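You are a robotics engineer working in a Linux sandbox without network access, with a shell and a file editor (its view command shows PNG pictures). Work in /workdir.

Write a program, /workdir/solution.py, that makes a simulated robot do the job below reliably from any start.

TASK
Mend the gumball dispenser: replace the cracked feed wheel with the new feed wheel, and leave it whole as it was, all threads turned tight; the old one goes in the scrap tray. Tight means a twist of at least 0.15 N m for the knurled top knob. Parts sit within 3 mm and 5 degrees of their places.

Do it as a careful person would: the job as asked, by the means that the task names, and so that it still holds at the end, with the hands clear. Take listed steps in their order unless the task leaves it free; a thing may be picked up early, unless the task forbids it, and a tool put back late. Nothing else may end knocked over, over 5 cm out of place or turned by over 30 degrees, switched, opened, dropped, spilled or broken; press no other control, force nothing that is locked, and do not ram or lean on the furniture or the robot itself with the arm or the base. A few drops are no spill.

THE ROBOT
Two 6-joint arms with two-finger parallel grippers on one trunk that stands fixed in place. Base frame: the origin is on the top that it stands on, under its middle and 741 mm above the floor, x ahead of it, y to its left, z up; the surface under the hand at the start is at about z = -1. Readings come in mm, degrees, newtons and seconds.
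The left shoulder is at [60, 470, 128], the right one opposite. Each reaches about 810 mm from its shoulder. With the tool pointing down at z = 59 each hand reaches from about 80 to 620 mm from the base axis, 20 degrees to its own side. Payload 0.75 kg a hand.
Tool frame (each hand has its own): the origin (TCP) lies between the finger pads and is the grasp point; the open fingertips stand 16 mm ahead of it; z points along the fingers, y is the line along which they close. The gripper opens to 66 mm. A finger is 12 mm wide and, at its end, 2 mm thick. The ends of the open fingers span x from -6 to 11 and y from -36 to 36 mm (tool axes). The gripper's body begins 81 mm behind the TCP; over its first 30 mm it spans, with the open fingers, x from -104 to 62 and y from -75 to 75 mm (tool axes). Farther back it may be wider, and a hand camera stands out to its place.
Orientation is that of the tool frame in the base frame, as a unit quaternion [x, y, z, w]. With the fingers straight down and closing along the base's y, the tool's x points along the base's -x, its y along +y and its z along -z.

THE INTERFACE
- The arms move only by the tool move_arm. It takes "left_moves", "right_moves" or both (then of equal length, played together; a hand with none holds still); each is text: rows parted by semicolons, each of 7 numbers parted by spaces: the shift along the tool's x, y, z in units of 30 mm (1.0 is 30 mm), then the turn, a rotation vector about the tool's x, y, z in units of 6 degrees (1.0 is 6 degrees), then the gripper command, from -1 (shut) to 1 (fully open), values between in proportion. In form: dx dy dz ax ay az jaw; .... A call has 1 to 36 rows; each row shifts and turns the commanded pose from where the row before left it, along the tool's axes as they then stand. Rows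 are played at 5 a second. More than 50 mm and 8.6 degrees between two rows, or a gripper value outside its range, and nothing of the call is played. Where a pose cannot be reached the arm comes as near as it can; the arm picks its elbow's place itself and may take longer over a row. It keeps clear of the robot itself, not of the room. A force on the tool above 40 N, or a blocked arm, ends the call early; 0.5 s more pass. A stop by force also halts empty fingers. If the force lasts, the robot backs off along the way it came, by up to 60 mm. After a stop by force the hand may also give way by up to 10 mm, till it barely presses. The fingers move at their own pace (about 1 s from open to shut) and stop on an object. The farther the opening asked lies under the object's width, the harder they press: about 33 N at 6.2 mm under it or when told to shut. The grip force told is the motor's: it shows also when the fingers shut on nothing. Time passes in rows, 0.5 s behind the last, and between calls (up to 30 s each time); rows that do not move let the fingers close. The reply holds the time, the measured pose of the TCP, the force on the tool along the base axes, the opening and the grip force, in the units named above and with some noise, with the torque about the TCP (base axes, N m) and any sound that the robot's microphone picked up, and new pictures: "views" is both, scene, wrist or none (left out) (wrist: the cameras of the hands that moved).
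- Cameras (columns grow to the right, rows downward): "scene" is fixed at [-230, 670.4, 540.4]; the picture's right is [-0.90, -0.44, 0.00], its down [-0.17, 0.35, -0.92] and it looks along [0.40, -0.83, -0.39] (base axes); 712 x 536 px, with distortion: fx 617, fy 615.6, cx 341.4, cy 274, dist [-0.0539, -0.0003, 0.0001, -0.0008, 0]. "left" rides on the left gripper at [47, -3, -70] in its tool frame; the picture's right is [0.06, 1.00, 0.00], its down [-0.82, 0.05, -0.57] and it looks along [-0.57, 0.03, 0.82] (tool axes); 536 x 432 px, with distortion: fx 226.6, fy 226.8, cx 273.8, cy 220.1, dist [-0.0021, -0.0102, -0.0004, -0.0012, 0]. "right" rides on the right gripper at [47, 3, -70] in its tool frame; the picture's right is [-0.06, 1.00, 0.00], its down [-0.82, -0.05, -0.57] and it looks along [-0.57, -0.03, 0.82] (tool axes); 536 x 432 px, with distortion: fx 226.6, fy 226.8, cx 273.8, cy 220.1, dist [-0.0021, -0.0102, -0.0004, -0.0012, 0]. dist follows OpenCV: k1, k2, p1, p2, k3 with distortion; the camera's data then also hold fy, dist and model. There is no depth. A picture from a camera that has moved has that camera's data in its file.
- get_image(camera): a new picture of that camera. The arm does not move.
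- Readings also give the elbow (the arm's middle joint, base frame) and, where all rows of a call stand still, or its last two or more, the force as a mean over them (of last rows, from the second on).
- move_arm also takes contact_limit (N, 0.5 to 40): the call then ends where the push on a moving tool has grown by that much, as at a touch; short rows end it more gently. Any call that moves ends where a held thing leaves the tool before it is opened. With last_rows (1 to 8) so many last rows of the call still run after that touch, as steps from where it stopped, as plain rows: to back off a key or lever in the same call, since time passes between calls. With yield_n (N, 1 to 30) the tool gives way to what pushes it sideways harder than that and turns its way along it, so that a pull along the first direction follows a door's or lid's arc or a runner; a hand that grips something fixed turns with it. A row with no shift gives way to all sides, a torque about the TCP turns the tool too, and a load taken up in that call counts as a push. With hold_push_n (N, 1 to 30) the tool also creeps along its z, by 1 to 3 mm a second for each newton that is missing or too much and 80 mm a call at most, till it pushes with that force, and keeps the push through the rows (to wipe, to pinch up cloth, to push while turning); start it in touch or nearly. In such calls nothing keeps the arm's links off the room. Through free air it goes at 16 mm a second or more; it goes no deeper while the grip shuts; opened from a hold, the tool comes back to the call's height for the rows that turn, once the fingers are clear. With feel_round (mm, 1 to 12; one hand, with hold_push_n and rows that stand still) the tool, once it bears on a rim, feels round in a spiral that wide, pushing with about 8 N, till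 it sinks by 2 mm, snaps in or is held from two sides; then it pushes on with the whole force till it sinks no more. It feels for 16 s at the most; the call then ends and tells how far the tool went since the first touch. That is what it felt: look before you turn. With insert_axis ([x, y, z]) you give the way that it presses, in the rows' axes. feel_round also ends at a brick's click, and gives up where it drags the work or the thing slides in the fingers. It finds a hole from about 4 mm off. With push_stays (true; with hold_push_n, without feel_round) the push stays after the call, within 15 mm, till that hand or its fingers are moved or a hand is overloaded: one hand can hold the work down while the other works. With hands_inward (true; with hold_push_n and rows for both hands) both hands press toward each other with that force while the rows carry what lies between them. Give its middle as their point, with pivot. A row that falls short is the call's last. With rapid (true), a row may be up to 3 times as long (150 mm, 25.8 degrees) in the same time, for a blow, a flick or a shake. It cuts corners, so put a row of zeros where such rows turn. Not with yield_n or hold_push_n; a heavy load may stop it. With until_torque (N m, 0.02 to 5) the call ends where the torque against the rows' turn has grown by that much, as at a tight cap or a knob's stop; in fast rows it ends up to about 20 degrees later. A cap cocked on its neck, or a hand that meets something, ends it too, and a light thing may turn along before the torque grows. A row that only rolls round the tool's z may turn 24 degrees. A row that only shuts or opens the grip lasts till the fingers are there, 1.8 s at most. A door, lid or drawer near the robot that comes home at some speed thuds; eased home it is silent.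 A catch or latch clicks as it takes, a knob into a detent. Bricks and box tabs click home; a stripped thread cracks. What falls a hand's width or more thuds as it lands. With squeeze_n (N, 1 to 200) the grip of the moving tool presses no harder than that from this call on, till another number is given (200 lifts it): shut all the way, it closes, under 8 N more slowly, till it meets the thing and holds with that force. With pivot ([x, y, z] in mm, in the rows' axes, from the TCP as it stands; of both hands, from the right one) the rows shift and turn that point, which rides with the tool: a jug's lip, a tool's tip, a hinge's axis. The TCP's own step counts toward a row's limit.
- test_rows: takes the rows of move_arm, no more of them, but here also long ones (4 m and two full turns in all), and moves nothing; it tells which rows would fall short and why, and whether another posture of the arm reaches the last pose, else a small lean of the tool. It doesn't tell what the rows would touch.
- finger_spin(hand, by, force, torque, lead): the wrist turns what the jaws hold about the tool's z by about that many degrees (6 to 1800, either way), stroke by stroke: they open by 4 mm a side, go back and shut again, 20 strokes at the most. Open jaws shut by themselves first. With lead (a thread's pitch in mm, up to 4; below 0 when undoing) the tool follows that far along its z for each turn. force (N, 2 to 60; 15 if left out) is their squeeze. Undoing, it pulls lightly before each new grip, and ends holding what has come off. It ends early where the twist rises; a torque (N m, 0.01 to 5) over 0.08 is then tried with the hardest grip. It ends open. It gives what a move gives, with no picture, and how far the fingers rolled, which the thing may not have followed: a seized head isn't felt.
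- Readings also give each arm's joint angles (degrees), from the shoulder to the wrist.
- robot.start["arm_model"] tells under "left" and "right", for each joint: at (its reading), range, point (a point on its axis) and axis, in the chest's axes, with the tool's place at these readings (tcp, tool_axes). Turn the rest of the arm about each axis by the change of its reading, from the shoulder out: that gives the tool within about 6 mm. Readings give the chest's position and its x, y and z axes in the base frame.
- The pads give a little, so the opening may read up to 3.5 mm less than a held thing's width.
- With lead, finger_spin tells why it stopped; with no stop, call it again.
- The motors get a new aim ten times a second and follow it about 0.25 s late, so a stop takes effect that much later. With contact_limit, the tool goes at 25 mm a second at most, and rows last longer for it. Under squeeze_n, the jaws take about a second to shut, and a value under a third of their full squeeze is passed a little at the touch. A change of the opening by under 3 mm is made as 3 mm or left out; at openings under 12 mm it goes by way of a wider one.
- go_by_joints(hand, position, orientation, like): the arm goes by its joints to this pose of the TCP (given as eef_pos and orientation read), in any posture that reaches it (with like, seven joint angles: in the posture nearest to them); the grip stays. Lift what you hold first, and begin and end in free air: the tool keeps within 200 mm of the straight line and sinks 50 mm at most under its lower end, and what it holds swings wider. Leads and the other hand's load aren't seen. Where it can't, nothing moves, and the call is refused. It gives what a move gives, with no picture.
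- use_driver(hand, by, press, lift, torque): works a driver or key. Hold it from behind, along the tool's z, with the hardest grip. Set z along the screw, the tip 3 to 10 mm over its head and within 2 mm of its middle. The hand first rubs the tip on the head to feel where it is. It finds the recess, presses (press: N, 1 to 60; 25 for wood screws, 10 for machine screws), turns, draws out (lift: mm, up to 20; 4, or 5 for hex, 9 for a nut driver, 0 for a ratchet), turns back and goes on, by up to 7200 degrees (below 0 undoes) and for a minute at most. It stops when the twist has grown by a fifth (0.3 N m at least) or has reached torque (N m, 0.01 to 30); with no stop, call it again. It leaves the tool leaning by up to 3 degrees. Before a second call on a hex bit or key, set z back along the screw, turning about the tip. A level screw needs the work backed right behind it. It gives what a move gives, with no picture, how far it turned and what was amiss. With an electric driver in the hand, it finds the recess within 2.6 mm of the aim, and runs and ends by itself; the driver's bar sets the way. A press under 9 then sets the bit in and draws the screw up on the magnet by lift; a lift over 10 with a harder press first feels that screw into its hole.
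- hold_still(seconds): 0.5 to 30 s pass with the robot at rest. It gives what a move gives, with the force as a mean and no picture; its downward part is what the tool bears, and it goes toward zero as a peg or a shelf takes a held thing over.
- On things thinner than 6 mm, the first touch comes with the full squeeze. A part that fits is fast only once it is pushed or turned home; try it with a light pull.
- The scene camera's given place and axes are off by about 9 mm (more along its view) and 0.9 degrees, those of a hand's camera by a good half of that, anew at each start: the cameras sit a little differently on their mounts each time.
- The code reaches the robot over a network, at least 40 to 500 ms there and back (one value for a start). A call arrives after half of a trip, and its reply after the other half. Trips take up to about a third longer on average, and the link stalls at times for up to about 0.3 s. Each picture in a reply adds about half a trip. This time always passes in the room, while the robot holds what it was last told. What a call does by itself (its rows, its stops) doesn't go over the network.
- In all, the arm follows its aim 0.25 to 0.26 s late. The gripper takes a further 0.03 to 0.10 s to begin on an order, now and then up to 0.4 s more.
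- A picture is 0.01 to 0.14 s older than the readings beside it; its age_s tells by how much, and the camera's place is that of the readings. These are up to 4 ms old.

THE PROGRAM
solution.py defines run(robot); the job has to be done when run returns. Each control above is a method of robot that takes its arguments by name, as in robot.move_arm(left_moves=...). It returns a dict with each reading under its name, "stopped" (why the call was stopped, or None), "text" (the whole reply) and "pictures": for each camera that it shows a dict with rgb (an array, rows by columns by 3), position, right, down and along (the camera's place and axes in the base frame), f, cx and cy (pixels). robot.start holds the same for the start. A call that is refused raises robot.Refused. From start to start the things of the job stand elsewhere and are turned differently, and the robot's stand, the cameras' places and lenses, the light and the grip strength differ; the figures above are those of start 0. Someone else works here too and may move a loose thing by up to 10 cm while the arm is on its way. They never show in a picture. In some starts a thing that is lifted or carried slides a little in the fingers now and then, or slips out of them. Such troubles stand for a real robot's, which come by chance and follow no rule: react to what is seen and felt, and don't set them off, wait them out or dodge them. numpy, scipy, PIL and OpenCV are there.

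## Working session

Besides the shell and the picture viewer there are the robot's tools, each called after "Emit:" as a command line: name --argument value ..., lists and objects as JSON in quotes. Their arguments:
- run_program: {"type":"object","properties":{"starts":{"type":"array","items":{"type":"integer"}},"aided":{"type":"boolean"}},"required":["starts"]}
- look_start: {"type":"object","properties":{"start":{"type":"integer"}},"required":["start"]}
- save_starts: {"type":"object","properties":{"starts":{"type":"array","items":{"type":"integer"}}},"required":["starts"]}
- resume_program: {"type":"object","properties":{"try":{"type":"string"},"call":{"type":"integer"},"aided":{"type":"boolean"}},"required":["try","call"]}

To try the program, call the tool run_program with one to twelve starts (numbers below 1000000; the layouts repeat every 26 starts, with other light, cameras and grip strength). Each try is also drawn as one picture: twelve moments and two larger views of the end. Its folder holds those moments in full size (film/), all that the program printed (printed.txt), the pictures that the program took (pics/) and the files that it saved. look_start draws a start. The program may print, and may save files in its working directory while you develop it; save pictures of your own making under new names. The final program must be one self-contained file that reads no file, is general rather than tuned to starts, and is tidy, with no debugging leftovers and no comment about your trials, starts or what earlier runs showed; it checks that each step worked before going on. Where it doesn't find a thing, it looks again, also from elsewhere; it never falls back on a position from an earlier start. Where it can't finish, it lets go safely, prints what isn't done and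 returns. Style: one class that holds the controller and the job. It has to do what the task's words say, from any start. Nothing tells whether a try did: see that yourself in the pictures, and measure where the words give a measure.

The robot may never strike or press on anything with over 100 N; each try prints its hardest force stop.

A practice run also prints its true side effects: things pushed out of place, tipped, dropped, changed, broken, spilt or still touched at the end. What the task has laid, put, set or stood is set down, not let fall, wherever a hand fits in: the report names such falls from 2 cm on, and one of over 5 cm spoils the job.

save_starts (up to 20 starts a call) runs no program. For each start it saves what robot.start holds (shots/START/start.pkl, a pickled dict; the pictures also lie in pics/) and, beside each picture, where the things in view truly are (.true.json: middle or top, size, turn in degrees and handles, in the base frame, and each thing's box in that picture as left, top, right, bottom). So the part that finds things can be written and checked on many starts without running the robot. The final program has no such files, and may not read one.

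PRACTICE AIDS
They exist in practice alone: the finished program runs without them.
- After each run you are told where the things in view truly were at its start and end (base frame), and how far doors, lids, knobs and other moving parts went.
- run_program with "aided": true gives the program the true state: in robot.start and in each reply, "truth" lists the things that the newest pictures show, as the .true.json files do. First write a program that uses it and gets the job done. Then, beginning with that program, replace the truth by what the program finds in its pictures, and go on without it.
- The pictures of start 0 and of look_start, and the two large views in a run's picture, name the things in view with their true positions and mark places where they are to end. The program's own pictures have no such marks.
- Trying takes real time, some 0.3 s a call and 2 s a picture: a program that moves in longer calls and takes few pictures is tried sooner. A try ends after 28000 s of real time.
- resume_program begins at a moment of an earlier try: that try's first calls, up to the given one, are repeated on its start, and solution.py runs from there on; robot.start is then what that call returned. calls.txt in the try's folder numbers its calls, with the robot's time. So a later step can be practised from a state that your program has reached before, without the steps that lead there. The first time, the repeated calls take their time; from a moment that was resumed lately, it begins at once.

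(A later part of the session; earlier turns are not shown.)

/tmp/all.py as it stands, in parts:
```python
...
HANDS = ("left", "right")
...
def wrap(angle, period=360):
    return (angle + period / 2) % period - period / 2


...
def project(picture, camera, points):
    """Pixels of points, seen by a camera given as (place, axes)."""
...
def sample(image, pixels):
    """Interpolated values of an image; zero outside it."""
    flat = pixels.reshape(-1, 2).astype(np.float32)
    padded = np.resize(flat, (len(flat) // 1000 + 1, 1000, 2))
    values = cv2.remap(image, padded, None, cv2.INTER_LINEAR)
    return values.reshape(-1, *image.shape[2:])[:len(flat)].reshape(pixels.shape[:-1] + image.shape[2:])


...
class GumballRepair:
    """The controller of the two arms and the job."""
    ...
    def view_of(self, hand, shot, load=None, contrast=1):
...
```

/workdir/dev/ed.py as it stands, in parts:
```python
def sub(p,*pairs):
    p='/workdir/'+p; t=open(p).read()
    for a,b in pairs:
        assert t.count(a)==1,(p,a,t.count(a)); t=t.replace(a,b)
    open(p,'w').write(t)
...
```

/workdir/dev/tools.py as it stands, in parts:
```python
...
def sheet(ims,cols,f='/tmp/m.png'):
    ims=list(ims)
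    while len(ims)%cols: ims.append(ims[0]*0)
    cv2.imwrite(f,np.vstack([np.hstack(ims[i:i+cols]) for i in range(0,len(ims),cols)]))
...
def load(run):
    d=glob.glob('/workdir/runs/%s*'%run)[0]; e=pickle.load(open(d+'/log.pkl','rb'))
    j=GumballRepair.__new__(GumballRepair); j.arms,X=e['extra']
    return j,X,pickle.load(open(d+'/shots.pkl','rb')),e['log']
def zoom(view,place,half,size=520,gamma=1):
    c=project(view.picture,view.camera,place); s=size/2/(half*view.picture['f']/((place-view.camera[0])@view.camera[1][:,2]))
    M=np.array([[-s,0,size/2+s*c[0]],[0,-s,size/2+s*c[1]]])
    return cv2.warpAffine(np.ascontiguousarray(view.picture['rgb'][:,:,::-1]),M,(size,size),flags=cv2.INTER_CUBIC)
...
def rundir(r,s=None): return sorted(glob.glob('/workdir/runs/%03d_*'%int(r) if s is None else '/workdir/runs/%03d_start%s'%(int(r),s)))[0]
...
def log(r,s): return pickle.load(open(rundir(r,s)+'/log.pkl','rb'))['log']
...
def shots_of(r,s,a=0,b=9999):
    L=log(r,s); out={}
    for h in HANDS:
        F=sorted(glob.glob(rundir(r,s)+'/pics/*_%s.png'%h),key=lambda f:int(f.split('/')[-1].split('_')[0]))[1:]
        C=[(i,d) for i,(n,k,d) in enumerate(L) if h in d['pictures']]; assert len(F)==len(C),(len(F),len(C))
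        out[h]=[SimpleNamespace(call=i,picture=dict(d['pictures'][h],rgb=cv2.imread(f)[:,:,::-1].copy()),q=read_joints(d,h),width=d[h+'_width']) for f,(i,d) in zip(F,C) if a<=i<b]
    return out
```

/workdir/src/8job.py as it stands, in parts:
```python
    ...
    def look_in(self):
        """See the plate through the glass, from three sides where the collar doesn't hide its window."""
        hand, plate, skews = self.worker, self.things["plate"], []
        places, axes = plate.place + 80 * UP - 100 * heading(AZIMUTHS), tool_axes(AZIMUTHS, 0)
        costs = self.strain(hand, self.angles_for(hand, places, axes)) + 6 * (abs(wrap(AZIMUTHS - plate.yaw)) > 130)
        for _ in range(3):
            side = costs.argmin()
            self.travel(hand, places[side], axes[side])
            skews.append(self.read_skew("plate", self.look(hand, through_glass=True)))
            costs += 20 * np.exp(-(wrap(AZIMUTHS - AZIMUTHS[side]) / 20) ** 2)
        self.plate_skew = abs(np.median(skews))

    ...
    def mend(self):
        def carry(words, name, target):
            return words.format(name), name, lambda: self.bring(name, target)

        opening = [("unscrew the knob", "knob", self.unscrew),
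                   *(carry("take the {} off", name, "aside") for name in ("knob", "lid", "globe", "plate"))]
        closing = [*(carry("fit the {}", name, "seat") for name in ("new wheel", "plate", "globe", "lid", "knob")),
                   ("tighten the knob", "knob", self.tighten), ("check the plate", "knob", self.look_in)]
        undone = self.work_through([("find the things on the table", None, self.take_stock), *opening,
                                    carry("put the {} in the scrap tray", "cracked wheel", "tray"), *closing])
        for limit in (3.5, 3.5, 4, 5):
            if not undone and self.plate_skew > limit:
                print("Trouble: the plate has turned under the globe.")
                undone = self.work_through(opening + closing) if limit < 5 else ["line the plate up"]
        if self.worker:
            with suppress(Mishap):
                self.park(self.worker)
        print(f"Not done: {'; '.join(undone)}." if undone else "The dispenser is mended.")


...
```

```bash
cd /workdir && cat src/7room.py; cat dev/build.py; cat dev/dbg.py; cat dev/ed.py; ls dev | tr '\n' ' '
```

```text
    def take_stock(self):
        """Calibrate both hands, and find the dispenser, the new wheel, the tray and the bare table."""
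        def views(hand):
            return [self.view_of(hand, shot) for shot in shots[hand]]

        def seek(shape, heights, allowed):
            found = {hand: find(SHAPES[shape], views(hand), heights, allowed) for hand in HANDS}
            best = best_of(found.values())
            if best.score < SURE:
                raise Mishap(f"the {shape} was not found")
            return {hand: found[hand] for hand in sorted(HANDS, key=lambda hand: -found[hand].score)
                    if apart(found[hand].place, best.place) < 45}

        def aligned(found):
            hand, best = next(iter(found.items()))
            arm = self.arms[hand]
            return SimpleNamespace(place=swung(hand, best.place, waists[hand]) + arm.shift,
                                   yaw=bearing(best.axes[:, 0]) + waists[hand])

        shots = self.survey()
        for hand in HANDS:
            self.calibrate_hand(hand, shots[hand])
        rise = PARTS["lid"].seat * UP
        tops = seek("top", rise[2] + np.arange(-15, 16, 6), apart(PLAN, [150, 0]) < 450)
        base = next(iter(tops.values())).place - rise
        wheels, trays = (seek(shape, [base[2]], apart(PLAN, base) > 80) for shape in ("wheel", "tray"))
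        waists = self.align_hands([found for found in (tops, tops, wheels, trays) if len(found) == 2])
        self.things = {name: SimpleNamespace(yaw=0.0) for name in self.stack}
        self.things.update({"base": SimpleNamespace(yaw=None), "new wheel": aligned(wheels), "tray": aligned(trays)})
        self.note("base", aligned(tops).place - rise)
        self.table = self.things["base"].place[2]
        self.map_table(*(bare_table(views(hand), self.table) for hand in HANDS))

    def align_hands(self, sightings):
        """Turn and shift each arm's frame so that both see things at the same places; gives the turns."""
        def misses(changes):
            left, right = ([swung(hand, found[hand].place, change[0]) + change[1:] for found in sightings]
                           for hand, change in zip(HANDS, changes.reshape(2, 4)))
            return np.r_[np.subtract(left, right).ravel() / 2, changes / np.tile([1, 3, 3, 3], 2)]

        miss, jacobian = slopes(misses, np.zeros(8))
        changes = -np.linalg.lstsq(jacobian, miss, rcond=None)[0].reshape(2, 4)
        for hand, change in zip(HANDS, changes):
            arm = self.arms[hand]
            arm.calibration[0] += change[0]
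            arm.goal, arm.shift = arm.goal + [change[0], 0, 0, 0, 0, 0], change[1:]
        return dict(zip(HANDS, changes[:, 0]))

    def note(self, name, place):
        """Note where a thing is now; the parts on the base go with it."""
        self.things[name].place = place
        if name == "base":
            for part in self.stack:
                self.note(part, place + PARTS[part].seat * UP)

    # ------------------------------------------------------------------------------ keeping clear

    def map_table(self, left, right):
        """Near a wall only the hand of that side is trusted, as the other one sees in under it."""
        def distance_to(cells):
            return CELL * ndimage.distance_transform_edt(~cells)

        def wide_parts(cells, radius, growth):
            return distance_to(distance_to(~cells) > radius) <= radius + growth

        def walls_round(bare):
            unknown = ~wide_parts(bare, 22, 0) & (PLAN[..., 0] > 185)  # ahead of the arms' base plates
            for x, y, radius, _ in self.blocks():
                unknown &= apart(PLAN, [x, y]) > radius + 25
            return wide_parts(unknown, 20, 12)

        bare = np.where(PLAN[..., 1] > 0, left, right) | (left | right) & (distance_to(walls_round(left | right)) > 140)
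        walls = walls_round(bare)
        self.floor_gap = distance_to(~wide_parts(np.pad(bare[1:-1, 1:-1], 1), 22, -8))
        self.wall_gap = distance_to(walls) - distance_to(~walls)

    def blocks(self):
        """Upright cylinders that cover the known things: x, y, radius, height."""
        sizes = {"base": [(74, 88), (44, 103), (4, ROD_TIP)], "tray": [(92, 28)]}
        for name, part in PARTS.items():
            if not (self.held and self.held.name == name):
                sizes[name] = [(part.radius, part.height + self.things[name].place[2] - self.table)]
        return ROBOT_BLOCKS + [(*self.things[name].place[:2], *size) for name in sizes for size in sizes[name]]

    def clearance(self, hand, q, at_work=None):
        """The gap round the arm and its load, for any array of joint angles.

        The table and what stands at the place `at_work` don't count when that is given.
        """
        elbow, wrist, place, axes = arm_points(hand, q)
        probes = [(place + axes @ point, radius, radius) for *point, radius in HAND_BALLS]
        probes += [(wrist + share * (elbow - wrist), 36, 36) for share in (0, 0.2, 0.4, 0.7)]
        if self.held:
            probes.append((place + axes @ self.held.place, PARTS[self.held.name].radius, 0))
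        blocks, gaps = np.array(self.blocks()), []
        ignored = 0 if at_work is None else 1000 * (apart(at_work[..., None, :], blocks) < 10)
        for point, radius, depth in probes:
            point = point + self.arms[hand].shift
            height = point[..., 2:] - depth - self.table
            sideways = apart(point[..., None, :], blocks) - blocks[:, 2] - radius
            gaps.append((np.maximum(sideways, height - blocks[:, 3]) + ignored).min(axis=-1))
            to_wall = on_plan(self.wall_gap, point - WALL_LEAN * np.minimum(height, WALL_HEIGHT))
            gaps.append(np.maximum(to_wall - radius, height[..., 0] - WALL_HEIGHT))
            gaps.append(apart(point, MAST_LEAN * np.maximum(point[..., 2:] - 100, 0)) - MAST_RADIUS - radius)
            if at_work is None:
                gaps.append(height[..., 0])
        return np.min(gaps, axis=0)

    def strain(self, hand, q, at_work=None):
        """How awkward or cramped postures are; infinite where they can't be taken."""
        margin = joint_margin(q)
        able, gap = margin > 1, np.zeros(margin.shape)
        work = None if at_work is None else np.broadcast_to(at_work, q.shape[:-1] + (3,))[able]
        gap[able] = self.clearance(hand, q[able], work)
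        reach = apart(forward(hand, q)[0], SHOULDER[hand])
        cost = (8 / np.maximum(margin, 1) + (reach / 430) ** 3 + np.exp((42 - q[..., 2]) / 8) + (q[..., 3] / 65) ** 2
                + np.exp((25 - gap) / 10))
        return np.where(gap > 0, cost, np.inf)

    def travel(self, hand, place, axes):
        """Go to a pose by the clearest of several ways: up, across and down."""
        def rise(q, level):
            at, turned = forward(hand, q)
            path = np.vstack([q, line_path(hand, q, at + max(self.table + level - at[2], 0) * UP, turned, 16)])
            return path[np.logical_and.accumulate(joint_margin(path) >= min(joint_margin(q), 0))]

        goal, ways = self.angles_for(hand, place, axes), []
        for level in (0, 120, 180, 240, 290, 330, 370, 410, 440):
            up, down = rise(self.arms[hand].goal, level), rise(goal, level)
            drawn_in = [inverse(hand, SHOULDER[hand] * [1, 1, 0] + 230 * heading(q[0]) + max(level, 120) * UP,
                                tool_axes(q[0], 15, q[5])) for q in np.linspace(up[-1], down[-1], 3)]
            for by_way_of in ([], *([stop] for stop in drawn_in), drawn_in[::2]):
                stops = [up[-1], *by_way_of, down[-1]]
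                across = [swing_path(hand, a, b) for a, b in zip(stops, stops[1:])]
                path = np.vstack([up[1:], *across, down[::-1], goal, goal])
                gaps = self.clearance(hand, path)
                ways.append((np.exp((30 - gaps) / 8).sum() + 0.3 * len(path), gaps, path))
        _, gaps, path = min(ways, key=lambda way: way[0])
        if joint_margin(goal) < -1 or gaps.min() < min(gaps[0], gaps[-1], 5) - 5:
            raise Mishap("there is no clear way for the arm")
        self.play({hand: path})

    def park(self, hand):
        place, axes = survey_pose(hand, *SURVEY[0])
        if np.linalg.norm(self.pose(hand)[0] - place) > 30:
            self.travel(hand, place, axes)

    def call_on(self, hand):
        """Only one arm works at a time; the other waits at its side of the table."""
        self.park(HANDS[1 - HANDS.index(hand)])
        self.anchor(hand)
        self.worker = hand

    # ---------------------------------------------------------------------------------- planning

    def free_spots(self, name):
        """Places on the table for a part, and how much it would be in the way at each."""
        part, spots = PARTS[name], PLAN[::14, ::14].reshape(-1, 3) + self.table * UP
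        blocks = np.array(self.blocks())
        gaps = apart(spots[:, None], blocks) - blocks[:, 2] - part.radius
        room = on_plan(self.floor_gap, spots) - part.radius
        costs = (np.exp(-gaps / 55) @ (1 + (part.height + np.minimum(blocks[:, 3], 110)) / 35)
                 + 6 * np.exp(-room / 25) + 5 * np.exp((part.radius - on_plan(self.wall_gap, spots)) / 50))
        free = (room > 20) & (gaps.min(axis=1) > 25)
        return spots[free], costs[free]

    def grasp_costs(self, part, feet, grips, turned=0):
        """The strain of holding and lifting a part, by place, grip (hand and tilt) and azimuth."""
        feet, costs = np.reshape(feet, (-1, 1, 3)), []
        on_rod = apart(feet, self.things["base"].place) < 10
        lift = np.where(on_rod, ROD_TIP + ROD_GAP - part.seat, 45)[..., None] * UP
        for hand, tilt in grips:
            place, axes = grasp_pose(part, feet, AZIMUTHS + turned, tilt)
            cost = self.strain(hand, self.angles_for(hand, np.array([place, place + lift]), axes), feet).max(axis=0)
            hovering = self.angles_for(hand, place - HOVER * axes[..., 2], axes)
            cost += np.exp((15 - self.clearance(hand, hovering, feet)) / 6)
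            barred = on_rod & (tilt < part.least_tilt) | (SIDE[hand] * feet[..., 1] < -220)
            costs.append(np.where(barred, np.inf, cost + 0.25 * part.tilts.index(tilt)))
        return np.stack(costs, axis=1).astype(np.float32)

    def plan(self, name, target):
        """The next carry that brings a part "aside", to the "tray" or to its "seat", maybe by way of the table."""
        part, thing = PARTS[name], self.things[name]
        grips = list(itertools.product(HANDS, part.tilts))
        spots, crowding = self.free_spots(name)
        here, there = self.grasp_costs(part, thing.place, grips), self.grasp_costs(part, spots, grips)
        costs, turned = carry_costs(here, there) + crowding[:, None, None, None], 0
        costs += (abs(wrap(AZIMUTHS)) / 400 + apart(spots, thing.place)[:, None] / 500)[..., None, None]
        if target != "aside":
            goal, period = self.things["tray"].place + TRAY_FLOOR * UP, 10
            if target == "seat":
                goal, period = self.things["base"].place + part.seat * UP, part.period
                turned = self.home_yaw(name) - thing.yaw
            at_goal = self.grasp_costs(part, goal, grips, turned)
            if name == "plate":  # its turn shows best when the collar doesn't hide its window
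                at_goal += 4 * (abs(wrap(AZIMUTHS - thing.yaw)) > 145)
            onward = carry_costs(there, at_goal).min(axis=(-2, -1))
            fitting = np.where((AZIMUTHS[:, None] + AZIMUTHS) % period == 0, 0, np.inf)
            costs += (onward[:, None] + fitting).min(axis=-1)[..., None, None]
            direct = carry_costs(here, at_goal) + fitting[0, :, None, None]
            if direct.min() <= costs.min():
                costs, spots = direct, [goal]
            else:
                target, turned = "aside", 0
        if not np.isfinite(costs).any():
            raise Mishap(f"neither hand can carry the {name}")
        spot, steps, grip, azimuth = np.unravel_index(costs.argmin(), costs.shape)
        return SimpleNamespace(hand=grips[grip][0], tilt=grips[grip][1], azimuth=AZIMUTHS[azimuth], target=target,
                               place=spots[spot], yaw=thing.yaw + turned + AZIMUTHS[steps], cost=costs.min())

import sys,glob,pickle,base64,zlib
# usage: build.py experiment [run [key]]
t=''.join(open(f).read() for f in sorted(glob.glob('/workdir/src/[1-8]*.py')))+open('/workdir/dev/dbg.py').read()
if len(sys.argv)>2:
    run=glob.glob('/workdir/runs/%s*'%sys.argv[2])[0]
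    if len(sys.argv)>3: b=open(run+'/state_%s.pkl'%sys.argv[3],'rb').read()
    else: b=pickle.dumps(pickle.load(open(run+'/log.pkl','rb'))['extra'])
    t+='\nimport base64,zlib\nSTATE=pickle.loads(zlib.decompress(base64.b64decode(%r)))\n'%base64.b64encode(zlib.compress(b))
else: t+='\nSTATE=None\n'
t+='KEY=%r\n'%(sys.argv[3] if len(sys.argv)>3 else None)
open('/workdir/solution.py','w').write(t+open('/workdir/dev/%s.py'%sys.argv[1]).read())


# ---- debug wrapper (dev only)
import pickle, sys, traceback, copy, time as _time
np.set_printoptions(precision=1, suppress=True, linewidth=170)
LOG=[]; OUT=[]; TRUTH={}; DEPTH=[0]; NPIC=[0]; SEEN=[]; JOB=[]
def fmt(x):
    if isinstance(x,(float,np.floating)): return '%.2f'%x
    if isinstance(x,np.ndarray) and x.shape==(3,3): return 'R(y%.0f l%.1f)'%(bearing(x[:,1])-90,min(lean(x),180-lean(x)))
    if isinstance(x,SimpleNamespace): return 'v%s'%getattr(x,'n','') if hasattr(x,'picture') else '{'+' '.join(k+':'+fmt(v) for k,v in vars(x).items())+'}'
    if isinstance(x,(list,tuple)): return '('+' '.join(map(fmt,x))+')'
    return str(x)
def say(*a): OUT.append('[%d] '%len(LOG)+'.'*DEPTH[0]+' '.join(map(fmt,a)))
def take_truth(rep):
    for t in rep.get('truth') or []:
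        if 'centre' in t: TRUTH[t['name']]=t
class Spy:
    def __init__(s,r): s.r=r; s.start=r.start; s.Refused=r.Refused; take_truth(r.start)
    def __getattr__(s,n):
        def f(**k):
            try: rep=getattr(s.r,n)(**k)
            except s.Refused as e: say('   !! refused',n,str(e)); raise
            take_truth(rep)
            d=dict(rep); d['pictures']={c:{a:b for a,b in p.items() if a!='rgb'} for c,p in (rep.get('pictures') or {}).items()}
            if JOB: d['arms']={h:dict(aim=a.aim,goal=a.goal.copy(),bias=a.bias.copy(),way=a.way.copy(),cal=a.calibration.copy(),shift=a.shift.copy()) for h,a in JOB[0].arms.items()}
            d['stack']=[fr.name for fr in traceback.extract_stack() if fr.name not in ('w','f')][-6:]
            LOG.append((n,k,d))
            t=[l for l in rep['text'].split('\n') if not l.startswith(('time','left_','right_','chest','taken','stops so')) and 'allow a turn' not in l]
            if t or rep['stopped']: say('   !!',n,t,rep['stopped'])
            return rep
        return f
def dump(extra=None):
    pickle.dump(dict(log=LOG,extra=extra),open('log.pkl','wb')); open('out.txt','w').write('\n'.join(OUT)+'\n'); pickle.dump(SEEN,open('seen.pkl','wb'))
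def st(j,h,tag,p=None):
    r=j.reading; say(tag,'t',r['time'],j.pose(h)[0]-(0 if p is None else p),'roll',j.joints(h)[5],'lag',j.arms[h].goal[5]-j.joints(h)[5],'F',r[h+'_wrist_force'],'T',r[h+'_torque'],'w',r[h+'_width'],r[h+'_grasp_force'])
def short(k): return k.split()[0 if 'wheel' in k else -1]
def tr(*n):
    if TRUTH: say('   truth',*[(short(k),np.array(TRUTH[k]['centre']),int(TRUTH[k]['yaw']),TRUTH[k]['tilt']) for k in TRUTH if short(k) in n])
def small(v):
    if not hasattr(v,'small'): v.small=(dict(v.picture,rgb=cv2.imencode('.jpg',v.picture['rgb'],[1,97])[1]),v.camera,np.packbits(v.usable<.5))
    return v.small
def hook(name,before=None,after=None):
    f=getattr(GumballRepair,name,None)
    if f is None: return
    def w(j,*a,**k):
        if before: before(j,*a,**k)
        n=len(LOG); DEPTH[0]+=1
        try: r=f(j,*a,**k)
        except Mishap as e:
            if not hasattr(e,'told'): e.told=1; say('XX',name,repr(e))
            raise
        finally: DEPTH[0]-=1
        if after: after(j,r,len(LOG)-n,*a,**k)
        return r
    setattr(GumballRepair,name,w)
def save_state(j,key):
    d={k:(v.astype(np.int16) if k.endswith('_gap') and v is not None else v) for k,v in vars(j).items() if k not in ('robot','reading')}
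    pickle.dump(d,open('state_%s.pkl'%key,'wb')); say('=== STATE',key,'t',j.reading['time'])
_match=match
def match(shape,views,place,axes,*a,**k):
    r=_match(shape,views,place,axes,*a,**k); nm=[n for n,s in SHAPES.items() if s.section is shape.section][0]
    if len(views)<9: SEEN.append((nm,[small(v) for v in views],r.place,r.axes)); say('match#%d'%(len(SEEN)-1),nm,len(views),'d',r.place-place,'yaw',wrap(bearing(r.axes[:,0])-bearing(axes[:,0]),shape.period or 360),'s',r.score)
    return r
LAST={}
def _looked(j,r,n,*a,**k): LAST['view']=r
def _gauged(j,r,n,h,*a,**k):
    H=j.held; p,R=j.pose(h); nm=PARTS[H.name].shape; pose=p+R@H.place,R@H.axes; SEEN.append((nm,[small(LAST['view'])],*pose))
    say('gauge#%d'%(len(SEEN)-1),H.place,'d',H.place-LAST['held'].place,turn_vector(H.axes@LAST['held'].axes.T),'lean',lean(pose[1]),'s',edge_scores(SHAPES[nm],[LAST['view']],*pose)[0],'w',j.reading[h+'_width'])
hook('look',after=_looked)
hook('gauge',lambda j,*a,**k:LAST.update(held=copy.deepcopy(j.held)),_gauged)
hook('bring',lambda j,n,t:save_state(j,n.split()[0]+'_'+t),lambda j,r,c,n,t:tr('base',n.split()[0]))
hook('unscrew',lambda j:save_state(j,'unscrew'),lambda j,r,c:tr('base','knob','lid'))
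hook('tighten',lambda j:save_state(j,'tighten'),lambda j,r,c:tr('base','knob','lid'))
hook('take_stock',after=lambda j,r,n:say('stock',*[(k,j.things[k].place) for k in ('base','new wheel','tray')]))
hook('plan',after=lambda j,r,n,*a:say('plan',r))
hook('settle',after=lambda j,r,n,h,p,R,**k:(n>5 or not r) and say('settle',r,n,j.pose(h)[0]-p))
def _lowered(j,r,n,h,p,R,*a,**k):
    A=j.arms[h]; E=np.array([forward(h,read_joints(d,h)+A.calibration[:6])[0]-forward(h,d['arms'][h]['goal'])[0] for _,_,d in LOG[len(LOG)-n:]])
    say('lower',r,n,'side',np.hypot(*E[:-2,:2].T).max() if n>2 else 0,'lag',E[:-3,2].max() if n>3 else 0,E[-4:,2],'F',[round(d[h+'_wrist_force'][2]) for _,_,d in LOG[-5:]],'end',j.pose(h)[0]-p)
hook('lower',after=_lowered)
hook('play',lambda j,paths,*a,**k:LAST.update(paths=paths))
def _travelled(j,r,n,h,*a):
    g=j.clearance(h,LAST['paths'][h])
    if g.min()<12: say('travel gaps',g[0],g.min(),g[-1],len(g))
hook('travel',after=_travelled)
for _n in ('close_in','take','put_on','put_down','locate','look_round','grip_knob','let_go'): hook(_n)
def _wound(j,r,n,h,*a):
    if n>1 or r: say('wind',r,j.free_thread,' '.join('%d'%round(100*d[h+'_torque'][2]) for _,k,d in LOG[len(LOG)-n:]),'z',j.pose(h)[0][2]-j.table,'F',j.reading[h+'_wrist_force'][2],*[int(v['yaw']) for k,v in TRUTH.items() if short(k) in('base','knob')])
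hook('wind',after=_wound)
hook('check_knob',after=lambda j,r,n,h:say('gap',r))
hook('read_skew',after=lambda j,r,n,name,v:say('skew',name,r,'true',TRUTH and wrap(TRUTH['brush plate' if name=='plate' else 'new feed wheel']['yaw']-TRUTH['red machine base']['yaw'],PARTS[name].period)))
hook('search',lambda j,n:say('SEARCH',n),lambda j,r,c,n:(say('found',j.things[n],j.stack),tr('base',n.split()[0])))
hook('get_clear',lambda j,n:(say('CLEAR',n),tr('base',n.split()[0])))
def begin(robot):
    j=GumballRepair(Spy(robot)); JOB.append(j)
    if STATE:
        vars(j).update(STATE)
        for h in HANDS: j.anchor(h)
    return j
def sub(p,*pairs):
    p='/workdir/'+p; t=open(p).read()
    for a,b in pairs:
        assert t.count(a)==1,(p,a,t.count(a)); t=t.replace(a,b)
    open(p,'w').write(t)
def between(p,a,b,new):
    p='/workdir/'+p; t=open(p).read(); i=t.index(a); k=t.index(b,i+1) if b else len(t)
    open(p,'w').write(t[:i]+new+t[k:])
a10.py a11.py a12.py a13.py a14.py a15.py a16.py a17.py a18.py a19.py a2.py a20.py a21.py a22.py a23.py a24.py a25.py a26.py a3.py a4.py a5.py a6.py a7.py a8.py a9.py ba.py base.py build.py dbg.py e1.py e10.py e11.py e12.py e13.py e14.py e15.py e16.py e17.py e18.py e19.py e2.py e3.py e4.py e5.py e6.py e7.py e8.py e9.py ed.py fitk.py fitk2.py mont.py o.sh out.sh prep.py show.py stock.py sum.py t1.py t10.py t11.py t12.py t13.py t14.py t15.py t16.py t17.py t18.py t19.py t2.py t20.py t21.py t22.py t23.py t24.py t25.py t26.py t27.py t28.py t29.py t3.py t30.py t31.py t32.py t33.py t34.py t35.py t36.py t37.py t38.py t4.py t5.py t6.py t7.py t8.py t9.py t_cal.py tools.py 
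```

```bash
cd /workdir && cat dev/e12.py; echo ---; cat dev/e13.py; echo ---; cat dev/tools.py; echo ---; cat dev/show.py; echo; ls runs | tail -30; ls runs/033_start574 runs/033_start574/pics | head -60
```

```text
def run(robot):
    j=begin(robot)
    if STATE:
        order=['stock','unscrew','knob_aside','lid_aside','globe_aside','plate_aside','cracked_tray','new_seat','plate_seat','globe_seat','lid_seat','knob_seat','tighten']
        skip=[order.index(KEY)]; att=j.attempt
        def attempt(*a):
            skip[0]-=1
            return True if skip[0]>=0 else att(*a)
        GumballRepair.attempt=lambda s,*a:attempt(*a)
    try: j.mend(); save_state(j,'end'); tr('base','new','plate','globe','lid','knob','cracked','tray')
    except Exception: say(traceback.format_exc()[-900:].replace('\n ','\n>')); save_state(j,'fail')
    finally: dump()
---
def poke(j,h,n,amp=5,rolls=(0,60,-60)):
    N=['red machine base',('new' if 'new wheel' in j.stack else 'cracked')+' feed wheel','brush plate']
    def Y(): return np.array([TRUTH[x]['yaw'] for x in N]),np.array([TRUTH[x]['centre'] for x in N])
    P=j.things['base'].place+232*UP; az=bearing(P-SHOULDER[h]); ev=[]
    j.call_on(h); j.travel(h,*j.backed_off(h,P,tool_axes(az,0),60)); j.locate('base',[j.look(h)]); P=j.things['base'].place+232*UP
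    j.set_opening(h,30); j.line(h,P,tool_axes(az,0)); j.look(h)
    y0,c0=last=Y()
    for roll in rolls:
        A=tool_axes(az,0,roll); j.set_opening(h,30); j.roll(h,roll); P=j.things['base'].place+232*UP-2*A[:,0]; j.settle(h,P,A,level=.7,height=2); j.set_opening(h,9)
        for k in range(n):
            j.play({h:[j.angles_for(h,P+A[:,1]*amp*s,A) for s in (1,1,-1,-1)*2]},free=False); y,c=Y(); d=wrap(y-last[0]); d=d[1:]-d[0]
            if abs(d).max()>1.5 or TRUTH[N[2]]['tilt']>2: ev.append('%d/%d r%+d:w%+d p%+d t%d'%(roll,k,wrap(last[0][2]-last[0][1],120),*d,TRUTH[N[2]]['tilt']))
            last=y,c
        j.line(h,P,A,free=False)
    j.set_opening(h,30); j.line(h,*j.backed_off(h,P,A,50)); j.set_opening(h,66); y,c=Y()
    print('poke',wrap(y0[1:]-y0[0],120),(c0[1:,:2]-c0[0,:2]).ravel(),'->',wrap(y[1:]-y[0],120),(c[1:,:2]-c[0,:2]).ravel(),'base',c[0,:2]-c0[0,:2],ev)
def run(robot):
    j=begin(robot)
    try:
        h=min(HANDS,key=lambda e:apart(j.things['base'].place,SHOULDER[e])); poke(j,h,30)
    except Exception: print(traceback.format_exc()[-900:])
    finally: dump()
---
import pickle,time,glob,sys
_t=''.join(open(f).read() for f in sorted(glob.glob('/workdir/src/[1-8]*.py'))); open('/tmp/all.py','w').write(_t); exec(compile(_t,'/tmp/all.py','exec'))
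np.set_printoptions(precision=2, suppress=True, linewidth=170)
def overlay(shape,view,place,axes,size=520,holes=True,pad=14,box=None):
    _,px,_=seen_edges(shape,view,place,axes); ok=sample(view.usable,px)>.5
    ins=(px>0).all(1)&(px<[536,432]).all(1); q=px[ins] if ins.any() else px
    if box is not None: q=project(view.picture,view.camera,place+np.array(box,float)@axes.T)
    c=(q.min(0)+q.max(0))/2; s=size/((q.max(0)-q.min(0)).max()+2*pad)
    M=np.array([[-s,0,size/2+s*c[0]],[0,-s,size/2+s*c[1]]])
    im=cv2.warpAffine(np.ascontiguousarray(view.picture['rgb'][:,:,::-1]),M,(size,size),flags=cv2.INTER_CUBIC)
    for p,o in zip(px@M[:,:2].T+M[:,2],ok): cv2.circle(im,tuple((p*16).astype(int)),16,(0,255,0) if o else (255,0,255),-1,cv2.LINE_AA,4)
    return im
def sheet(ims,cols,f='/tmp/m.png'):
    ims=list(ims)
    while len(ims)%cols: ims.append(ims[0]*0)
    cv2.imwrite(f,np.vstack([np.hstack(ims[i:i+cols]) for i in range(0,len(ims),cols)]))
def fit_ring(views,place,axes,r,z,shape=None,reaches=(4,3,2,2,1.5,1.5)):
    """free r,z of one ring with the axis fixed"""
    x=np.array([r,z],float)
    for reach in reaches:
        A=[];b=[]
        for v in views:
            pl,ax=getattr(v,'part',(place,axes))
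            sh=SimpleNamespace(section=shape.section if shape else np.zeros((1200,320),bool),rings=[(r,z)],walls=(),holes=(),ball=None)
            pts,_,n=seen_edges(sh,v,pl,ax)
            if not len(pts): continue
            f=lambda x: project(v.picture,v.camera,pl+np.c_[pts[:,:2]*x[0]/r,np.full(len(pts),x[1])]@ax.T)
            o,w=edge_offsets(v,f(x),n,reach); w=w/(1+(o/(.5*reach))**2)
            A.append(slopes(lambda x:(f(x)*n).sum(1),x)[1]*w[:,None]); b.append(o*w)
        x+=np.linalg.lstsq(np.vstack(A),np.concatenate(b),rcond=None)[0]
    return x
def rz_map(views,place,axes,r0,r1,z0,z1,sc=8,facing=None):
    """edge evidence of coaxial rings as a picture of (r,z)"""
    r,z=np.meshgrid(np.arange(r0,r1,.25),np.arange(z1,z0,-.25)); tot=0;cnt=0
    for v in views:
        pl,ax=getattr(v,'part',(place,axes))
        a0=bearing((v.camera[0]-pl)@ax)
        for a in (np.arange(0,360,10) if facing is None else a0+np.arange(-facing,facing+1,8)):
            P=pl+(r[...,None]*heading(a)+z[...,None]*UP)@ax.T; px=project(v.picture,v.camera,P); t=unit(project(v.picture,v.camera,P+.1*ax@heading(a+90))-px+1e-9)
            g=sample(v.grain,px); tot=tot-g[...,0]*(t[...,0]**2-t[...,1]**2)-g[...,1]*2*t[...,0]*t[...,1]; cnt=cnt+sample(v.usable,px)
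    m=tot/np.maximum(cnt,1); im=cv2.cvtColor(cv2.resize((np.clip(m/m.max(),0,1)**2*255).astype(np.uint8),None,fx=sc/4,fy=sc/4),cv2.COLOR_GRAY2BGR)
    for k in range(int(np.ceil(r0/10))*10,int(r1),10): x=int((k-r0+.125)*sc); im[::4,x]=(0,0,255); cv2.putText(im,str(k),(x+2,12),0,.4,(0,255,255))
    for k in range(int(np.ceil((z0+1)/10))*10,int(z1),10): y=int((z1-k+.125)*sc); im[y,::4]=(0,0,255); cv2.putText(im,str(k),(0,y-2),0,.4,(0,255,255))
    return im
def load(run):
    d=glob.glob('/workdir/runs/%s*'%run)[0]; e=pickle.load(open(d+'/log.pkl','rb'))
    j=GumballRepair.__new__(GumballRepair); j.arms,X=e['extra']
    return j,X,pickle.load(open(d+'/shots.pkl','rb')),e['log']
def zoom(view,place,half,size=520,gamma=1):
    c=project(view.picture,view.camera,place); s=size/2/(half*view.picture['f']/((place-view.camera[0])@view.camera[1][:,2]))
    M=np.array([[-s,0,size/2+s*c[0]],[0,-s,size/2+s*c[1]]])
    return cv2.warpAffine(np.ascontiguousarray(view.picture['rgb'][:,:,::-1]),M,(size,size),flags=cv2.INTER_CUBIC)
def fit_params(make,x0,groups,reaches=(4,3,2,2,1.5,1.5),prior=1.5):
    """groups: [views,place,axes,spread]; make(x)->shape (same point count needs small steps)"""
    x=np.array(x0,float)
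    for reach in reaches:
        A=[];b=[]; n=len(x); m=n+6*len(groups)
        for gi,g in enumerate(groups):
            for v in g[0]:
                sh=make(x); eye=(v.camera[0]-g[1])@g[2]; pts,px,nr=seen_edges(sh,v,g[1],g[2]); o,w=edge_offsets(v,px,nr,reach); w=w/(1+(o/(.5*reach))**2)
                J=np.zeros((len(pts),m))
                from scipy.spatial import cKDTree
                for k in range(n):
                    s2=make(x+1e-3*np.eye(n)[k]); s2.section=s2.section&False; p2=outline(s2,eye)[0]; d,i=cKDTree(p2).query(pts)
                    J[:,k]=((project(v.picture,v.camera,g[1]+p2[i]@g[2].T)-px)*nr).sum(1)/1e-3*(d<.01)
                J[:,n+6*gi:n+6*gi+6]=slopes(lambda c:(project(v.picture,v.camera,g[1]+c[:3]+pts@(turn(c[3:])@g[2]).T)*nr).sum(1),np.zeros(6))[1]
                A.append(J*w[:,None]); b.append(o*w)
        sp=np.r_[np.full(n,prior),np.maximum(np.concatenate([g[3] for g in groups]),1e-4)]
        A.append(np.diag(1/sp)); b.append(np.r_[(x0-x)/prior,np.zeros(m-n)])
        d=np.linalg.lstsq(np.vstack(A),np.concatenate(b),rcond=None)[0]; x+=d[:n]
        for gi,g in enumerate(groups): c=d[n+6*gi:][:6]; g[1]=g[1]+c[:3]; g[2]=turn(c[3:])@g[2]
    return x
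box=lambda r0,r1,z0,z1:[(r0,z0),(r1,z0),(r1,z1),(r0,z1)]
def cached(n):
    j=GumballRepair.__new__(GumballRepair); j.arms,shots,T=pickle.load(open('/workdir/cache/%s.pkl'%n,'rb'))
    return j,{h:[j.view_of(h,s) for s in shots[h]] for h in HANDS},T
CACHED=sorted(int(f.split('/')[-1][:-4]) for f in glob.glob('/workdir/cache/*.pkl'))
def rundir(r,s=None): return sorted(glob.glob('/workdir/runs/%03d_*'%int(r) if s is None else '/workdir/runs/%03d_start%s'%(int(r),s)))[0]
def unpack(s):
    pic=dict(s[0],rgb=cv2.imdecode(s[0]['rgb'],1)); h,w=pic['rgb'].shape[:2]
    return make_view(pic,s[1],np.unpackbits(s[2]).reshape(h,w)>0)
def seen(r,s): return pickle.load(open(rundir(r,s)+'/seen.pkl','rb'))
def log(r,s): return pickle.load(open(rundir(r,s)+'/log.pkl','rb'))['log']
def job_at(r,s,key,call,gauge=None,name=None):
    j=GumballRepair.__new__(GumballRepair); vars(j).update(pickle.load(open(rundir(r,s)+'/state_%s.pkl'%key,'rb'))); n,k,d=log(r,s)[call]; j.reading=d
    h='left' if 'left_moves' in k else 'right'
    for x in HANDS: j.arms[x].goal=d['arms'][x]['goal']
    if gauge is not None:
        _,V,p,R=seen(r,s)[gauge]; P,A=j.pose(h); j.held=SimpleNamespace(name=name,place=(p-P)@A,axes=A.T@R); j.pic=unpack(V[0]).picture
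    return j,h
def shots_of(r,s,a=0,b=9999):
    L=log(r,s); out={}
    for h in HANDS:
        F=sorted(glob.glob(rundir(r,s)+'/pics/*_%s.png'%h),key=lambda f:int(f.split('/')[-1].split('_')[0]))[1:]
        C=[(i,d) for i,(n,k,d) in enumerate(L) if h in d['pictures']]; assert len(F)==len(C),(len(F),len(C))
        out[h]=[SimpleNamespace(call=i,picture=dict(d['pictures'][h],rgb=cv2.imread(f)[:,:,::-1].copy()),q=read_joints(d,h),width=d[h+'_width']) for f,(i,d) in zip(F,C) if a<=i<b]
    return out
---
# show.py run start idx...  -> overlays
exec(open('/workdir/dev/tools.py').read())
S=seen(*sys.argv[1:3]); ims=[]
for k in sys.argv[3:]:
    nm,V,p,R=S[int(k.rstrip('f'))]
    for v in V: ims.append(overlay(SHAPES[nm],unpack(v),p,R,420,pad=150 if k.endswith('f') else 14))
sheet(ims,min(4,len(ims)))

028_start393
028_start433
029_start104
030_start104
030_start161
030_start216
030_start245
030_start300
030_start433
031_start245
031_start517
032_start517
033_start520
033_start547
033_start574
033_start601
033_start628
033_start655
033_start682
033_start709
033_start736
033_start763
033_start790
033_start817
034_start655
035_start655
036_start736
037_start736
038_start736
039_start736
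runs/033_start574:
calls.txt
film
film.png
log.pkl
out.txt
pics
printed.txt
seen.pkl
solution.py
state_cracked_tray.pkl
state_end.pkl
state_globe_aside.pkl
state_globe_seat.pkl
state_knob_aside.pkl
state_knob_seat.pkl
state_lid_aside.pkl
state_lid_seat.pkl
state_new_seat.pkl
state_plate_aside.pkl
state_plate_seat.pkl
state_tighten.pkl
state_unscrew.pkl

runs/033_start574/pics:
000_left.json
000_left.png
000_right.json
000_right.png
000_scene.json
000_scene.png
005_left.json
005_left.png
005_right.json
005_right.png
007_left.json
007_left.png
007_right.json
007_right.png
010_left.json
010_left.png
010_right.json
010_right.png
012_left.json
012_left.png
012_right.json
012_right.png
015_left.json
015_left.png
015_right.json
015_right.png
017_left.json
017_left.png
017_right.json
017_right.png
020_left.json
020_left.png
020_right.json
020_right.png
022_left.json
```

```bash
cd /workdir && python3 - <<'E'
exec(open('dev/ed.py').read())
sub('src/8job.py',('self.plate_skew = abs(np.median(skews))','self.plate_skew = abs(np.median(wrap(np.array(skews), 180)))  # the glass may mirror the window'),('(3.5, 3.5, 4, 5)','(4, 4, 4.5, 5)'))
E
for s in 033_start574 033_start763 033_start790 031_start517; do echo == $s; grep -n "STATE\|XX\|SEARCH\|found\|CLEAR" runs/$s/out.txt | tail -32 | cut -c1-200; done
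```

```text
== 033_start574
254:[1111] === STATE lid_seat t 2030.30
267:[1156] === STATE knob_seat t 2097.70
309:[1318] ..XX put_on Mishap('the knob did not go down to its seat')
310:[1318] CLEAR knob
315:[1338] SEARCH knob
316:[1364] found {yaw:149.75 place:[  35.3 -241.6   -4.3]} (new wheel plate globe lid)
318:[1364] === STATE knob_seat t 2353.00
359:[1525] ..XX put_on Mishap('the knob did not go down to its seat')
360:[1525] CLEAR knob
365:[1546] SEARCH knob
366:[1572] found {yaw:100.22 place:[  36.3 -239.8   -5. ]} (new wheel plate globe lid)
368:[1572] === STATE knob_seat t 2627.20
408:[1729] ..XX put_on Mishap('the knob did not go down to its seat')
409:[1729] CLEAR knob
414:[1750] SEARCH knob
415:[1776] found {yaw:79.90 place:[  36.7 -240.3   -4.7]} (new wheel plate globe lid)
417:[1776] === STATE knob_seat t 2897.70
456:[1925] ..XX put_on Mishap('the knob did not go down to its seat')
457:[1925] CLEAR knob
462:[1945] SEARCH knob
463:[1971] found {yaw:70.09 place:[  36.  -239.4   -4.7]} (new wheel plate globe lid)
465:[1971] === STATE knob_seat t 3156.70
504:[2105] ..XX put_on Mishap('the knob did not go down to its seat')
505:[2105] CLEAR knob
509:[2116] ..XX put_down Mishap('the knob found no footing')
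510:[2116] CLEAR knob
515:[2132] SEARCH knob
516:[2158] found {yaw:59.81 place:[  35.3 -242.2   -4.4]} (new wheel plate globe lid)
518:[2158] === STATE knob_seat t 3415.10
558:[2319] ..XX put_on Mishap('the knob did not go down to its seat')
559:[2319] CLEAR knob
564:[2342] === STATE end t 3639.20
== 033_start763
142:[615] === STATE tighten t 1163.60
156:[714] === STATE unscrew t 1335.00
163:[790] === STATE knob_aside t 1474.50
172:[820] === STATE lid_aside t 1525.80
181:[850] === STATE globe_aside t 1583.00
190:[881] === STATE plate_aside t 1642.90
201:[918] === STATE new_seat t 1729.90
218:[1003] === STATE plate_seat t 1854.60
232:[1049] === STATE globe_seat t 1952.60
243:[1094] === STATE lid_seat t 2042.30
256:[1143] === STATE knob_seat t 2115.50
270:[1182] === STATE tighten t 2187.60
284:[1286] === STATE unscrew t 2362.20
291:[1362] === STATE knob_aside t 2502.20
297:[1376] ....XX play Mishap('the arm stopped short: stopped in row 6 (right hand): the held thing left the tool; the commanded pose is now the measured one')
298:[1376] CLEAR knob
300:[1378] SEARCH knob
301:[1404] .XX search Mishap('the knob is nowhere to be seen')
302:[1404] CLEAR knob
304:[1406] SEARCH knob
305:[1432] .XX search Mishap('the knob is nowhere to be seen')
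306:[1432] CLEAR knob
308:[1434] SEARCH knob
309:[1460] .XX search Mishap('the knob is nowhere to be seen')
310:[1460] CLEAR knob
312:[1462] SEARCH knob
313:[1488] .XX search Mishap('the knob is nowhere to be seen')
314:[1488] CLEAR knob
316:[1490] SEARCH knob
317:[1516] .XX search Mishap('the knob is nowhere to be seen')
318:[1516] CLEAR knob
320:[1519] === STATE end t 2902.20
== 033_start790
212:[943] === STATE globe_aside t 1818.20
221:[974] === STATE plate_aside t 1879.40
230:[1008] === STATE new_seat t 1949.80
247:[1092] === STATE plate_seat t 2069.30
260:[1135] === STATE globe_seat t 2152.10
271:[1179] === STATE lid_seat t 2242.80
276:[1191] ...XX play Mishap('the arm stopped short: stopped in row 9 (left hand): the held thing left the tool; the commanded pose is now the measured one')
277:[1191] CLEAR lid
279:[1193] SEARCH lid
280:[1219] found {yaw:-70.00 place:[255.8 314.6  -2.1]} (new wheel plate globe)
282:[1219] === STATE lid_seat t 2333.70
295:[1268] === STATE knob_seat t 2422.60
308:[1316] ...XX check_knob Mishap('the knob does not show on the rod')
309:[1316] CLEAR knob
311:[1318] SEARCH knob
312:[1343] .XX search Mishap('the knob is nowhere to be seen')
313:[1343] CLEAR knob
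315:[1345] SEARCH knob
316:[1371] .XX search Mishap('the knob is nowhere to be seen')
317:[1371] CLEAR knob
319:[1373] SEARCH knob
320:[1399] .XX search Mishap('the knob is nowhere to be seen')
321:[1399] CLEAR knob
323:[1401] SEARCH knob
324:[1427] .XX search Mishap('the knob is nowhere to be seen')
325:[1427] CLEAR knob
327:[1429] SEARCH knob
328:[1455] found {yaw:-59.81 place:[ 155.6 -242.2   -6. ]} (new wheel plate globe lid)
330:[1455] === STATE knob_seat t 2862.30
335:[1470] ..XX take Mishap('the knob does not show in the fingers')
336:[1470] CLEAR knob
341:[1491] === STATE end t 2942.10
== 031_start517
2:[26] === STATE unscrew t 55.80
9:[107] === STATE knob_aside t 233.80
18:[139] === STATE lid_aside t 296.70
27:[168] === STATE globe_aside t 351.10
36:[198] === STATE plate_aside t 419.20
47:[234] === STATE cracked_tray t 497.30
58:[279] === STATE new_seat t 581.70
75:[364] === STATE plate_seat t 703.20
88:[409] === STATE globe_seat t 796.60
99:[448] === STATE lid_seat t 884.90
112:[498] === STATE knob_seat t 973.40
124:[533] === STATE tighten t 1040.10
127:[546] ..XX grip_knob Mishap('the fingers missed the knob')
128:[546] CLEAR knob
130:[552] SEARCH knob
131:[579] .XX search Mishap('the knob is nowhere to be seen')
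132:[579] CLEAR knob
134:[581] SEARCH knob
135:[607] .XX search Mishap('the knob is nowhere to be seen')
136:[607] CLEAR knob
138:[609] SEARCH knob
139:[635] .XX search Mishap('the knob is nowhere to be seen')
140:[635] CLEAR knob
142:[637] SEARCH knob
143:[663] .XX search Mishap('the knob is nowhere to be seen')
144:[663] CLEAR knob
146:[665] SEARCH knob
147:[691] .XX search Mishap('the knob is nowhere to be seen')
148:[691] CLEAR knob
150:[694] === STATE end t 1454.90
```

```bash
cd /workdir && cat > dev/t39.py <<'E'
exec(open('/workdir/dev/tools.py').read())
CASES=[(33,574,'knob_seat',1338,1364),(33,763,'end',1378,1404),(33,790,'end',1318,1343),(31,517,'end',552,579)]
def case(r,s,key,a,b):
    j=GumballRepair.__new__(GumballRepair); vars(j).update(pickle.load(open(rundir(r,s)+'/state_%s.pkl'%key,'rb')))
    L=log(r,s); T={}
    for n,k,d in L[:b]:
        for t in d.get('truth') or []:
            if 'centre' in t: T[t['name']]=t
    sh=shots_of(r,s,a,b)
    return j,{h:[j.view_of(h,x) for x in sh[h]] for h in HANDS},T
if __name__=='__main__':
    ims=[]
    for c in CASES:
        j,V,T=case(*c); k=[t for n,t in T.items() if 'knob' in n][0]; print(c,k)
        p=np.array(k['centre'],float); vs=[v for h in HANDS for v in V[h] if sample(v.usable,project(v.picture,v.camera,p[None]))[0]>.5]
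        vs.sort(key=lambda v:np.linalg.norm(v.camera[0]-p)); print(len(vs),[int(np.linalg.norm(v.camera[0]-p)) for v in vs])
        row=[zoom(v,p,60,300) for v in vs[:5]]
        ims+=row+[np.zeros((300,300,3),np.uint8)]*(5-len(row))
    sheet(ims,5)
E
python3 dev/t39.py
```

```text
(33, 574, 'knob_seat', 1338, 1364) {'name': 'knurled top knob', 'centre': [37.0, -242.0, 2.0], 'size': [29.0, 29.0, 18.0], 'yaw': 103.0, 'tilt': 180, 'foot_top_z': [-7.0, 11.0]}
9 [387, 409, 418, 456, 508, 635, 677, 724, 729]
(33, 763, 'end', 1378, 1404) {'name': 'knurled top knob', 'centre': [-67.0, -342.0, 1.0], 'size': [29.0, 29.0, 18.0], 'yaw': 133.0, 'tilt': 180, 'foot_top_z': [-8.0, 10.0]}
6 [406, 425, 713, 761, 806, 823]
(33, 790, 'end', 1318, 1343) {'name': 'knurled top knob', 'centre': [155.0, -236.0, 9.0], 'size': [29.0, 29.0, 18.0], 'yaw': -50.0, 'tilt': 90, 'foot_top_z': [-11.0, 29.0]}
13 [391, 406, 413, 419, 421, 456, 526, 603, 635, 681, 716, 718, 782]
(31, 517, 'end', 552, 579) {'name': 'knurled top knob', 'centre': [-4.0, 124.0, 12.0], 'size': [29.0, 29.0, 18.0], 'yaw': -45.0, 'tilt': 86, 'foot_top_z': [-3.0, 27.0]}
12 [406, 471, 484, 510, 510, 520, 558, 596, 609, 619, 656, 666]/workdir/dev/t39.py:4: DeprecationWarning: Pickle, copy, and deepcopy support will be removed from itertools in Python 3.14.
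  j=GumballRepair.__new__(GumballRepair); vars(j).update(pickle.load(open(rundir(r,s)+'/state_%s.pkl'%key,'rb')))
```

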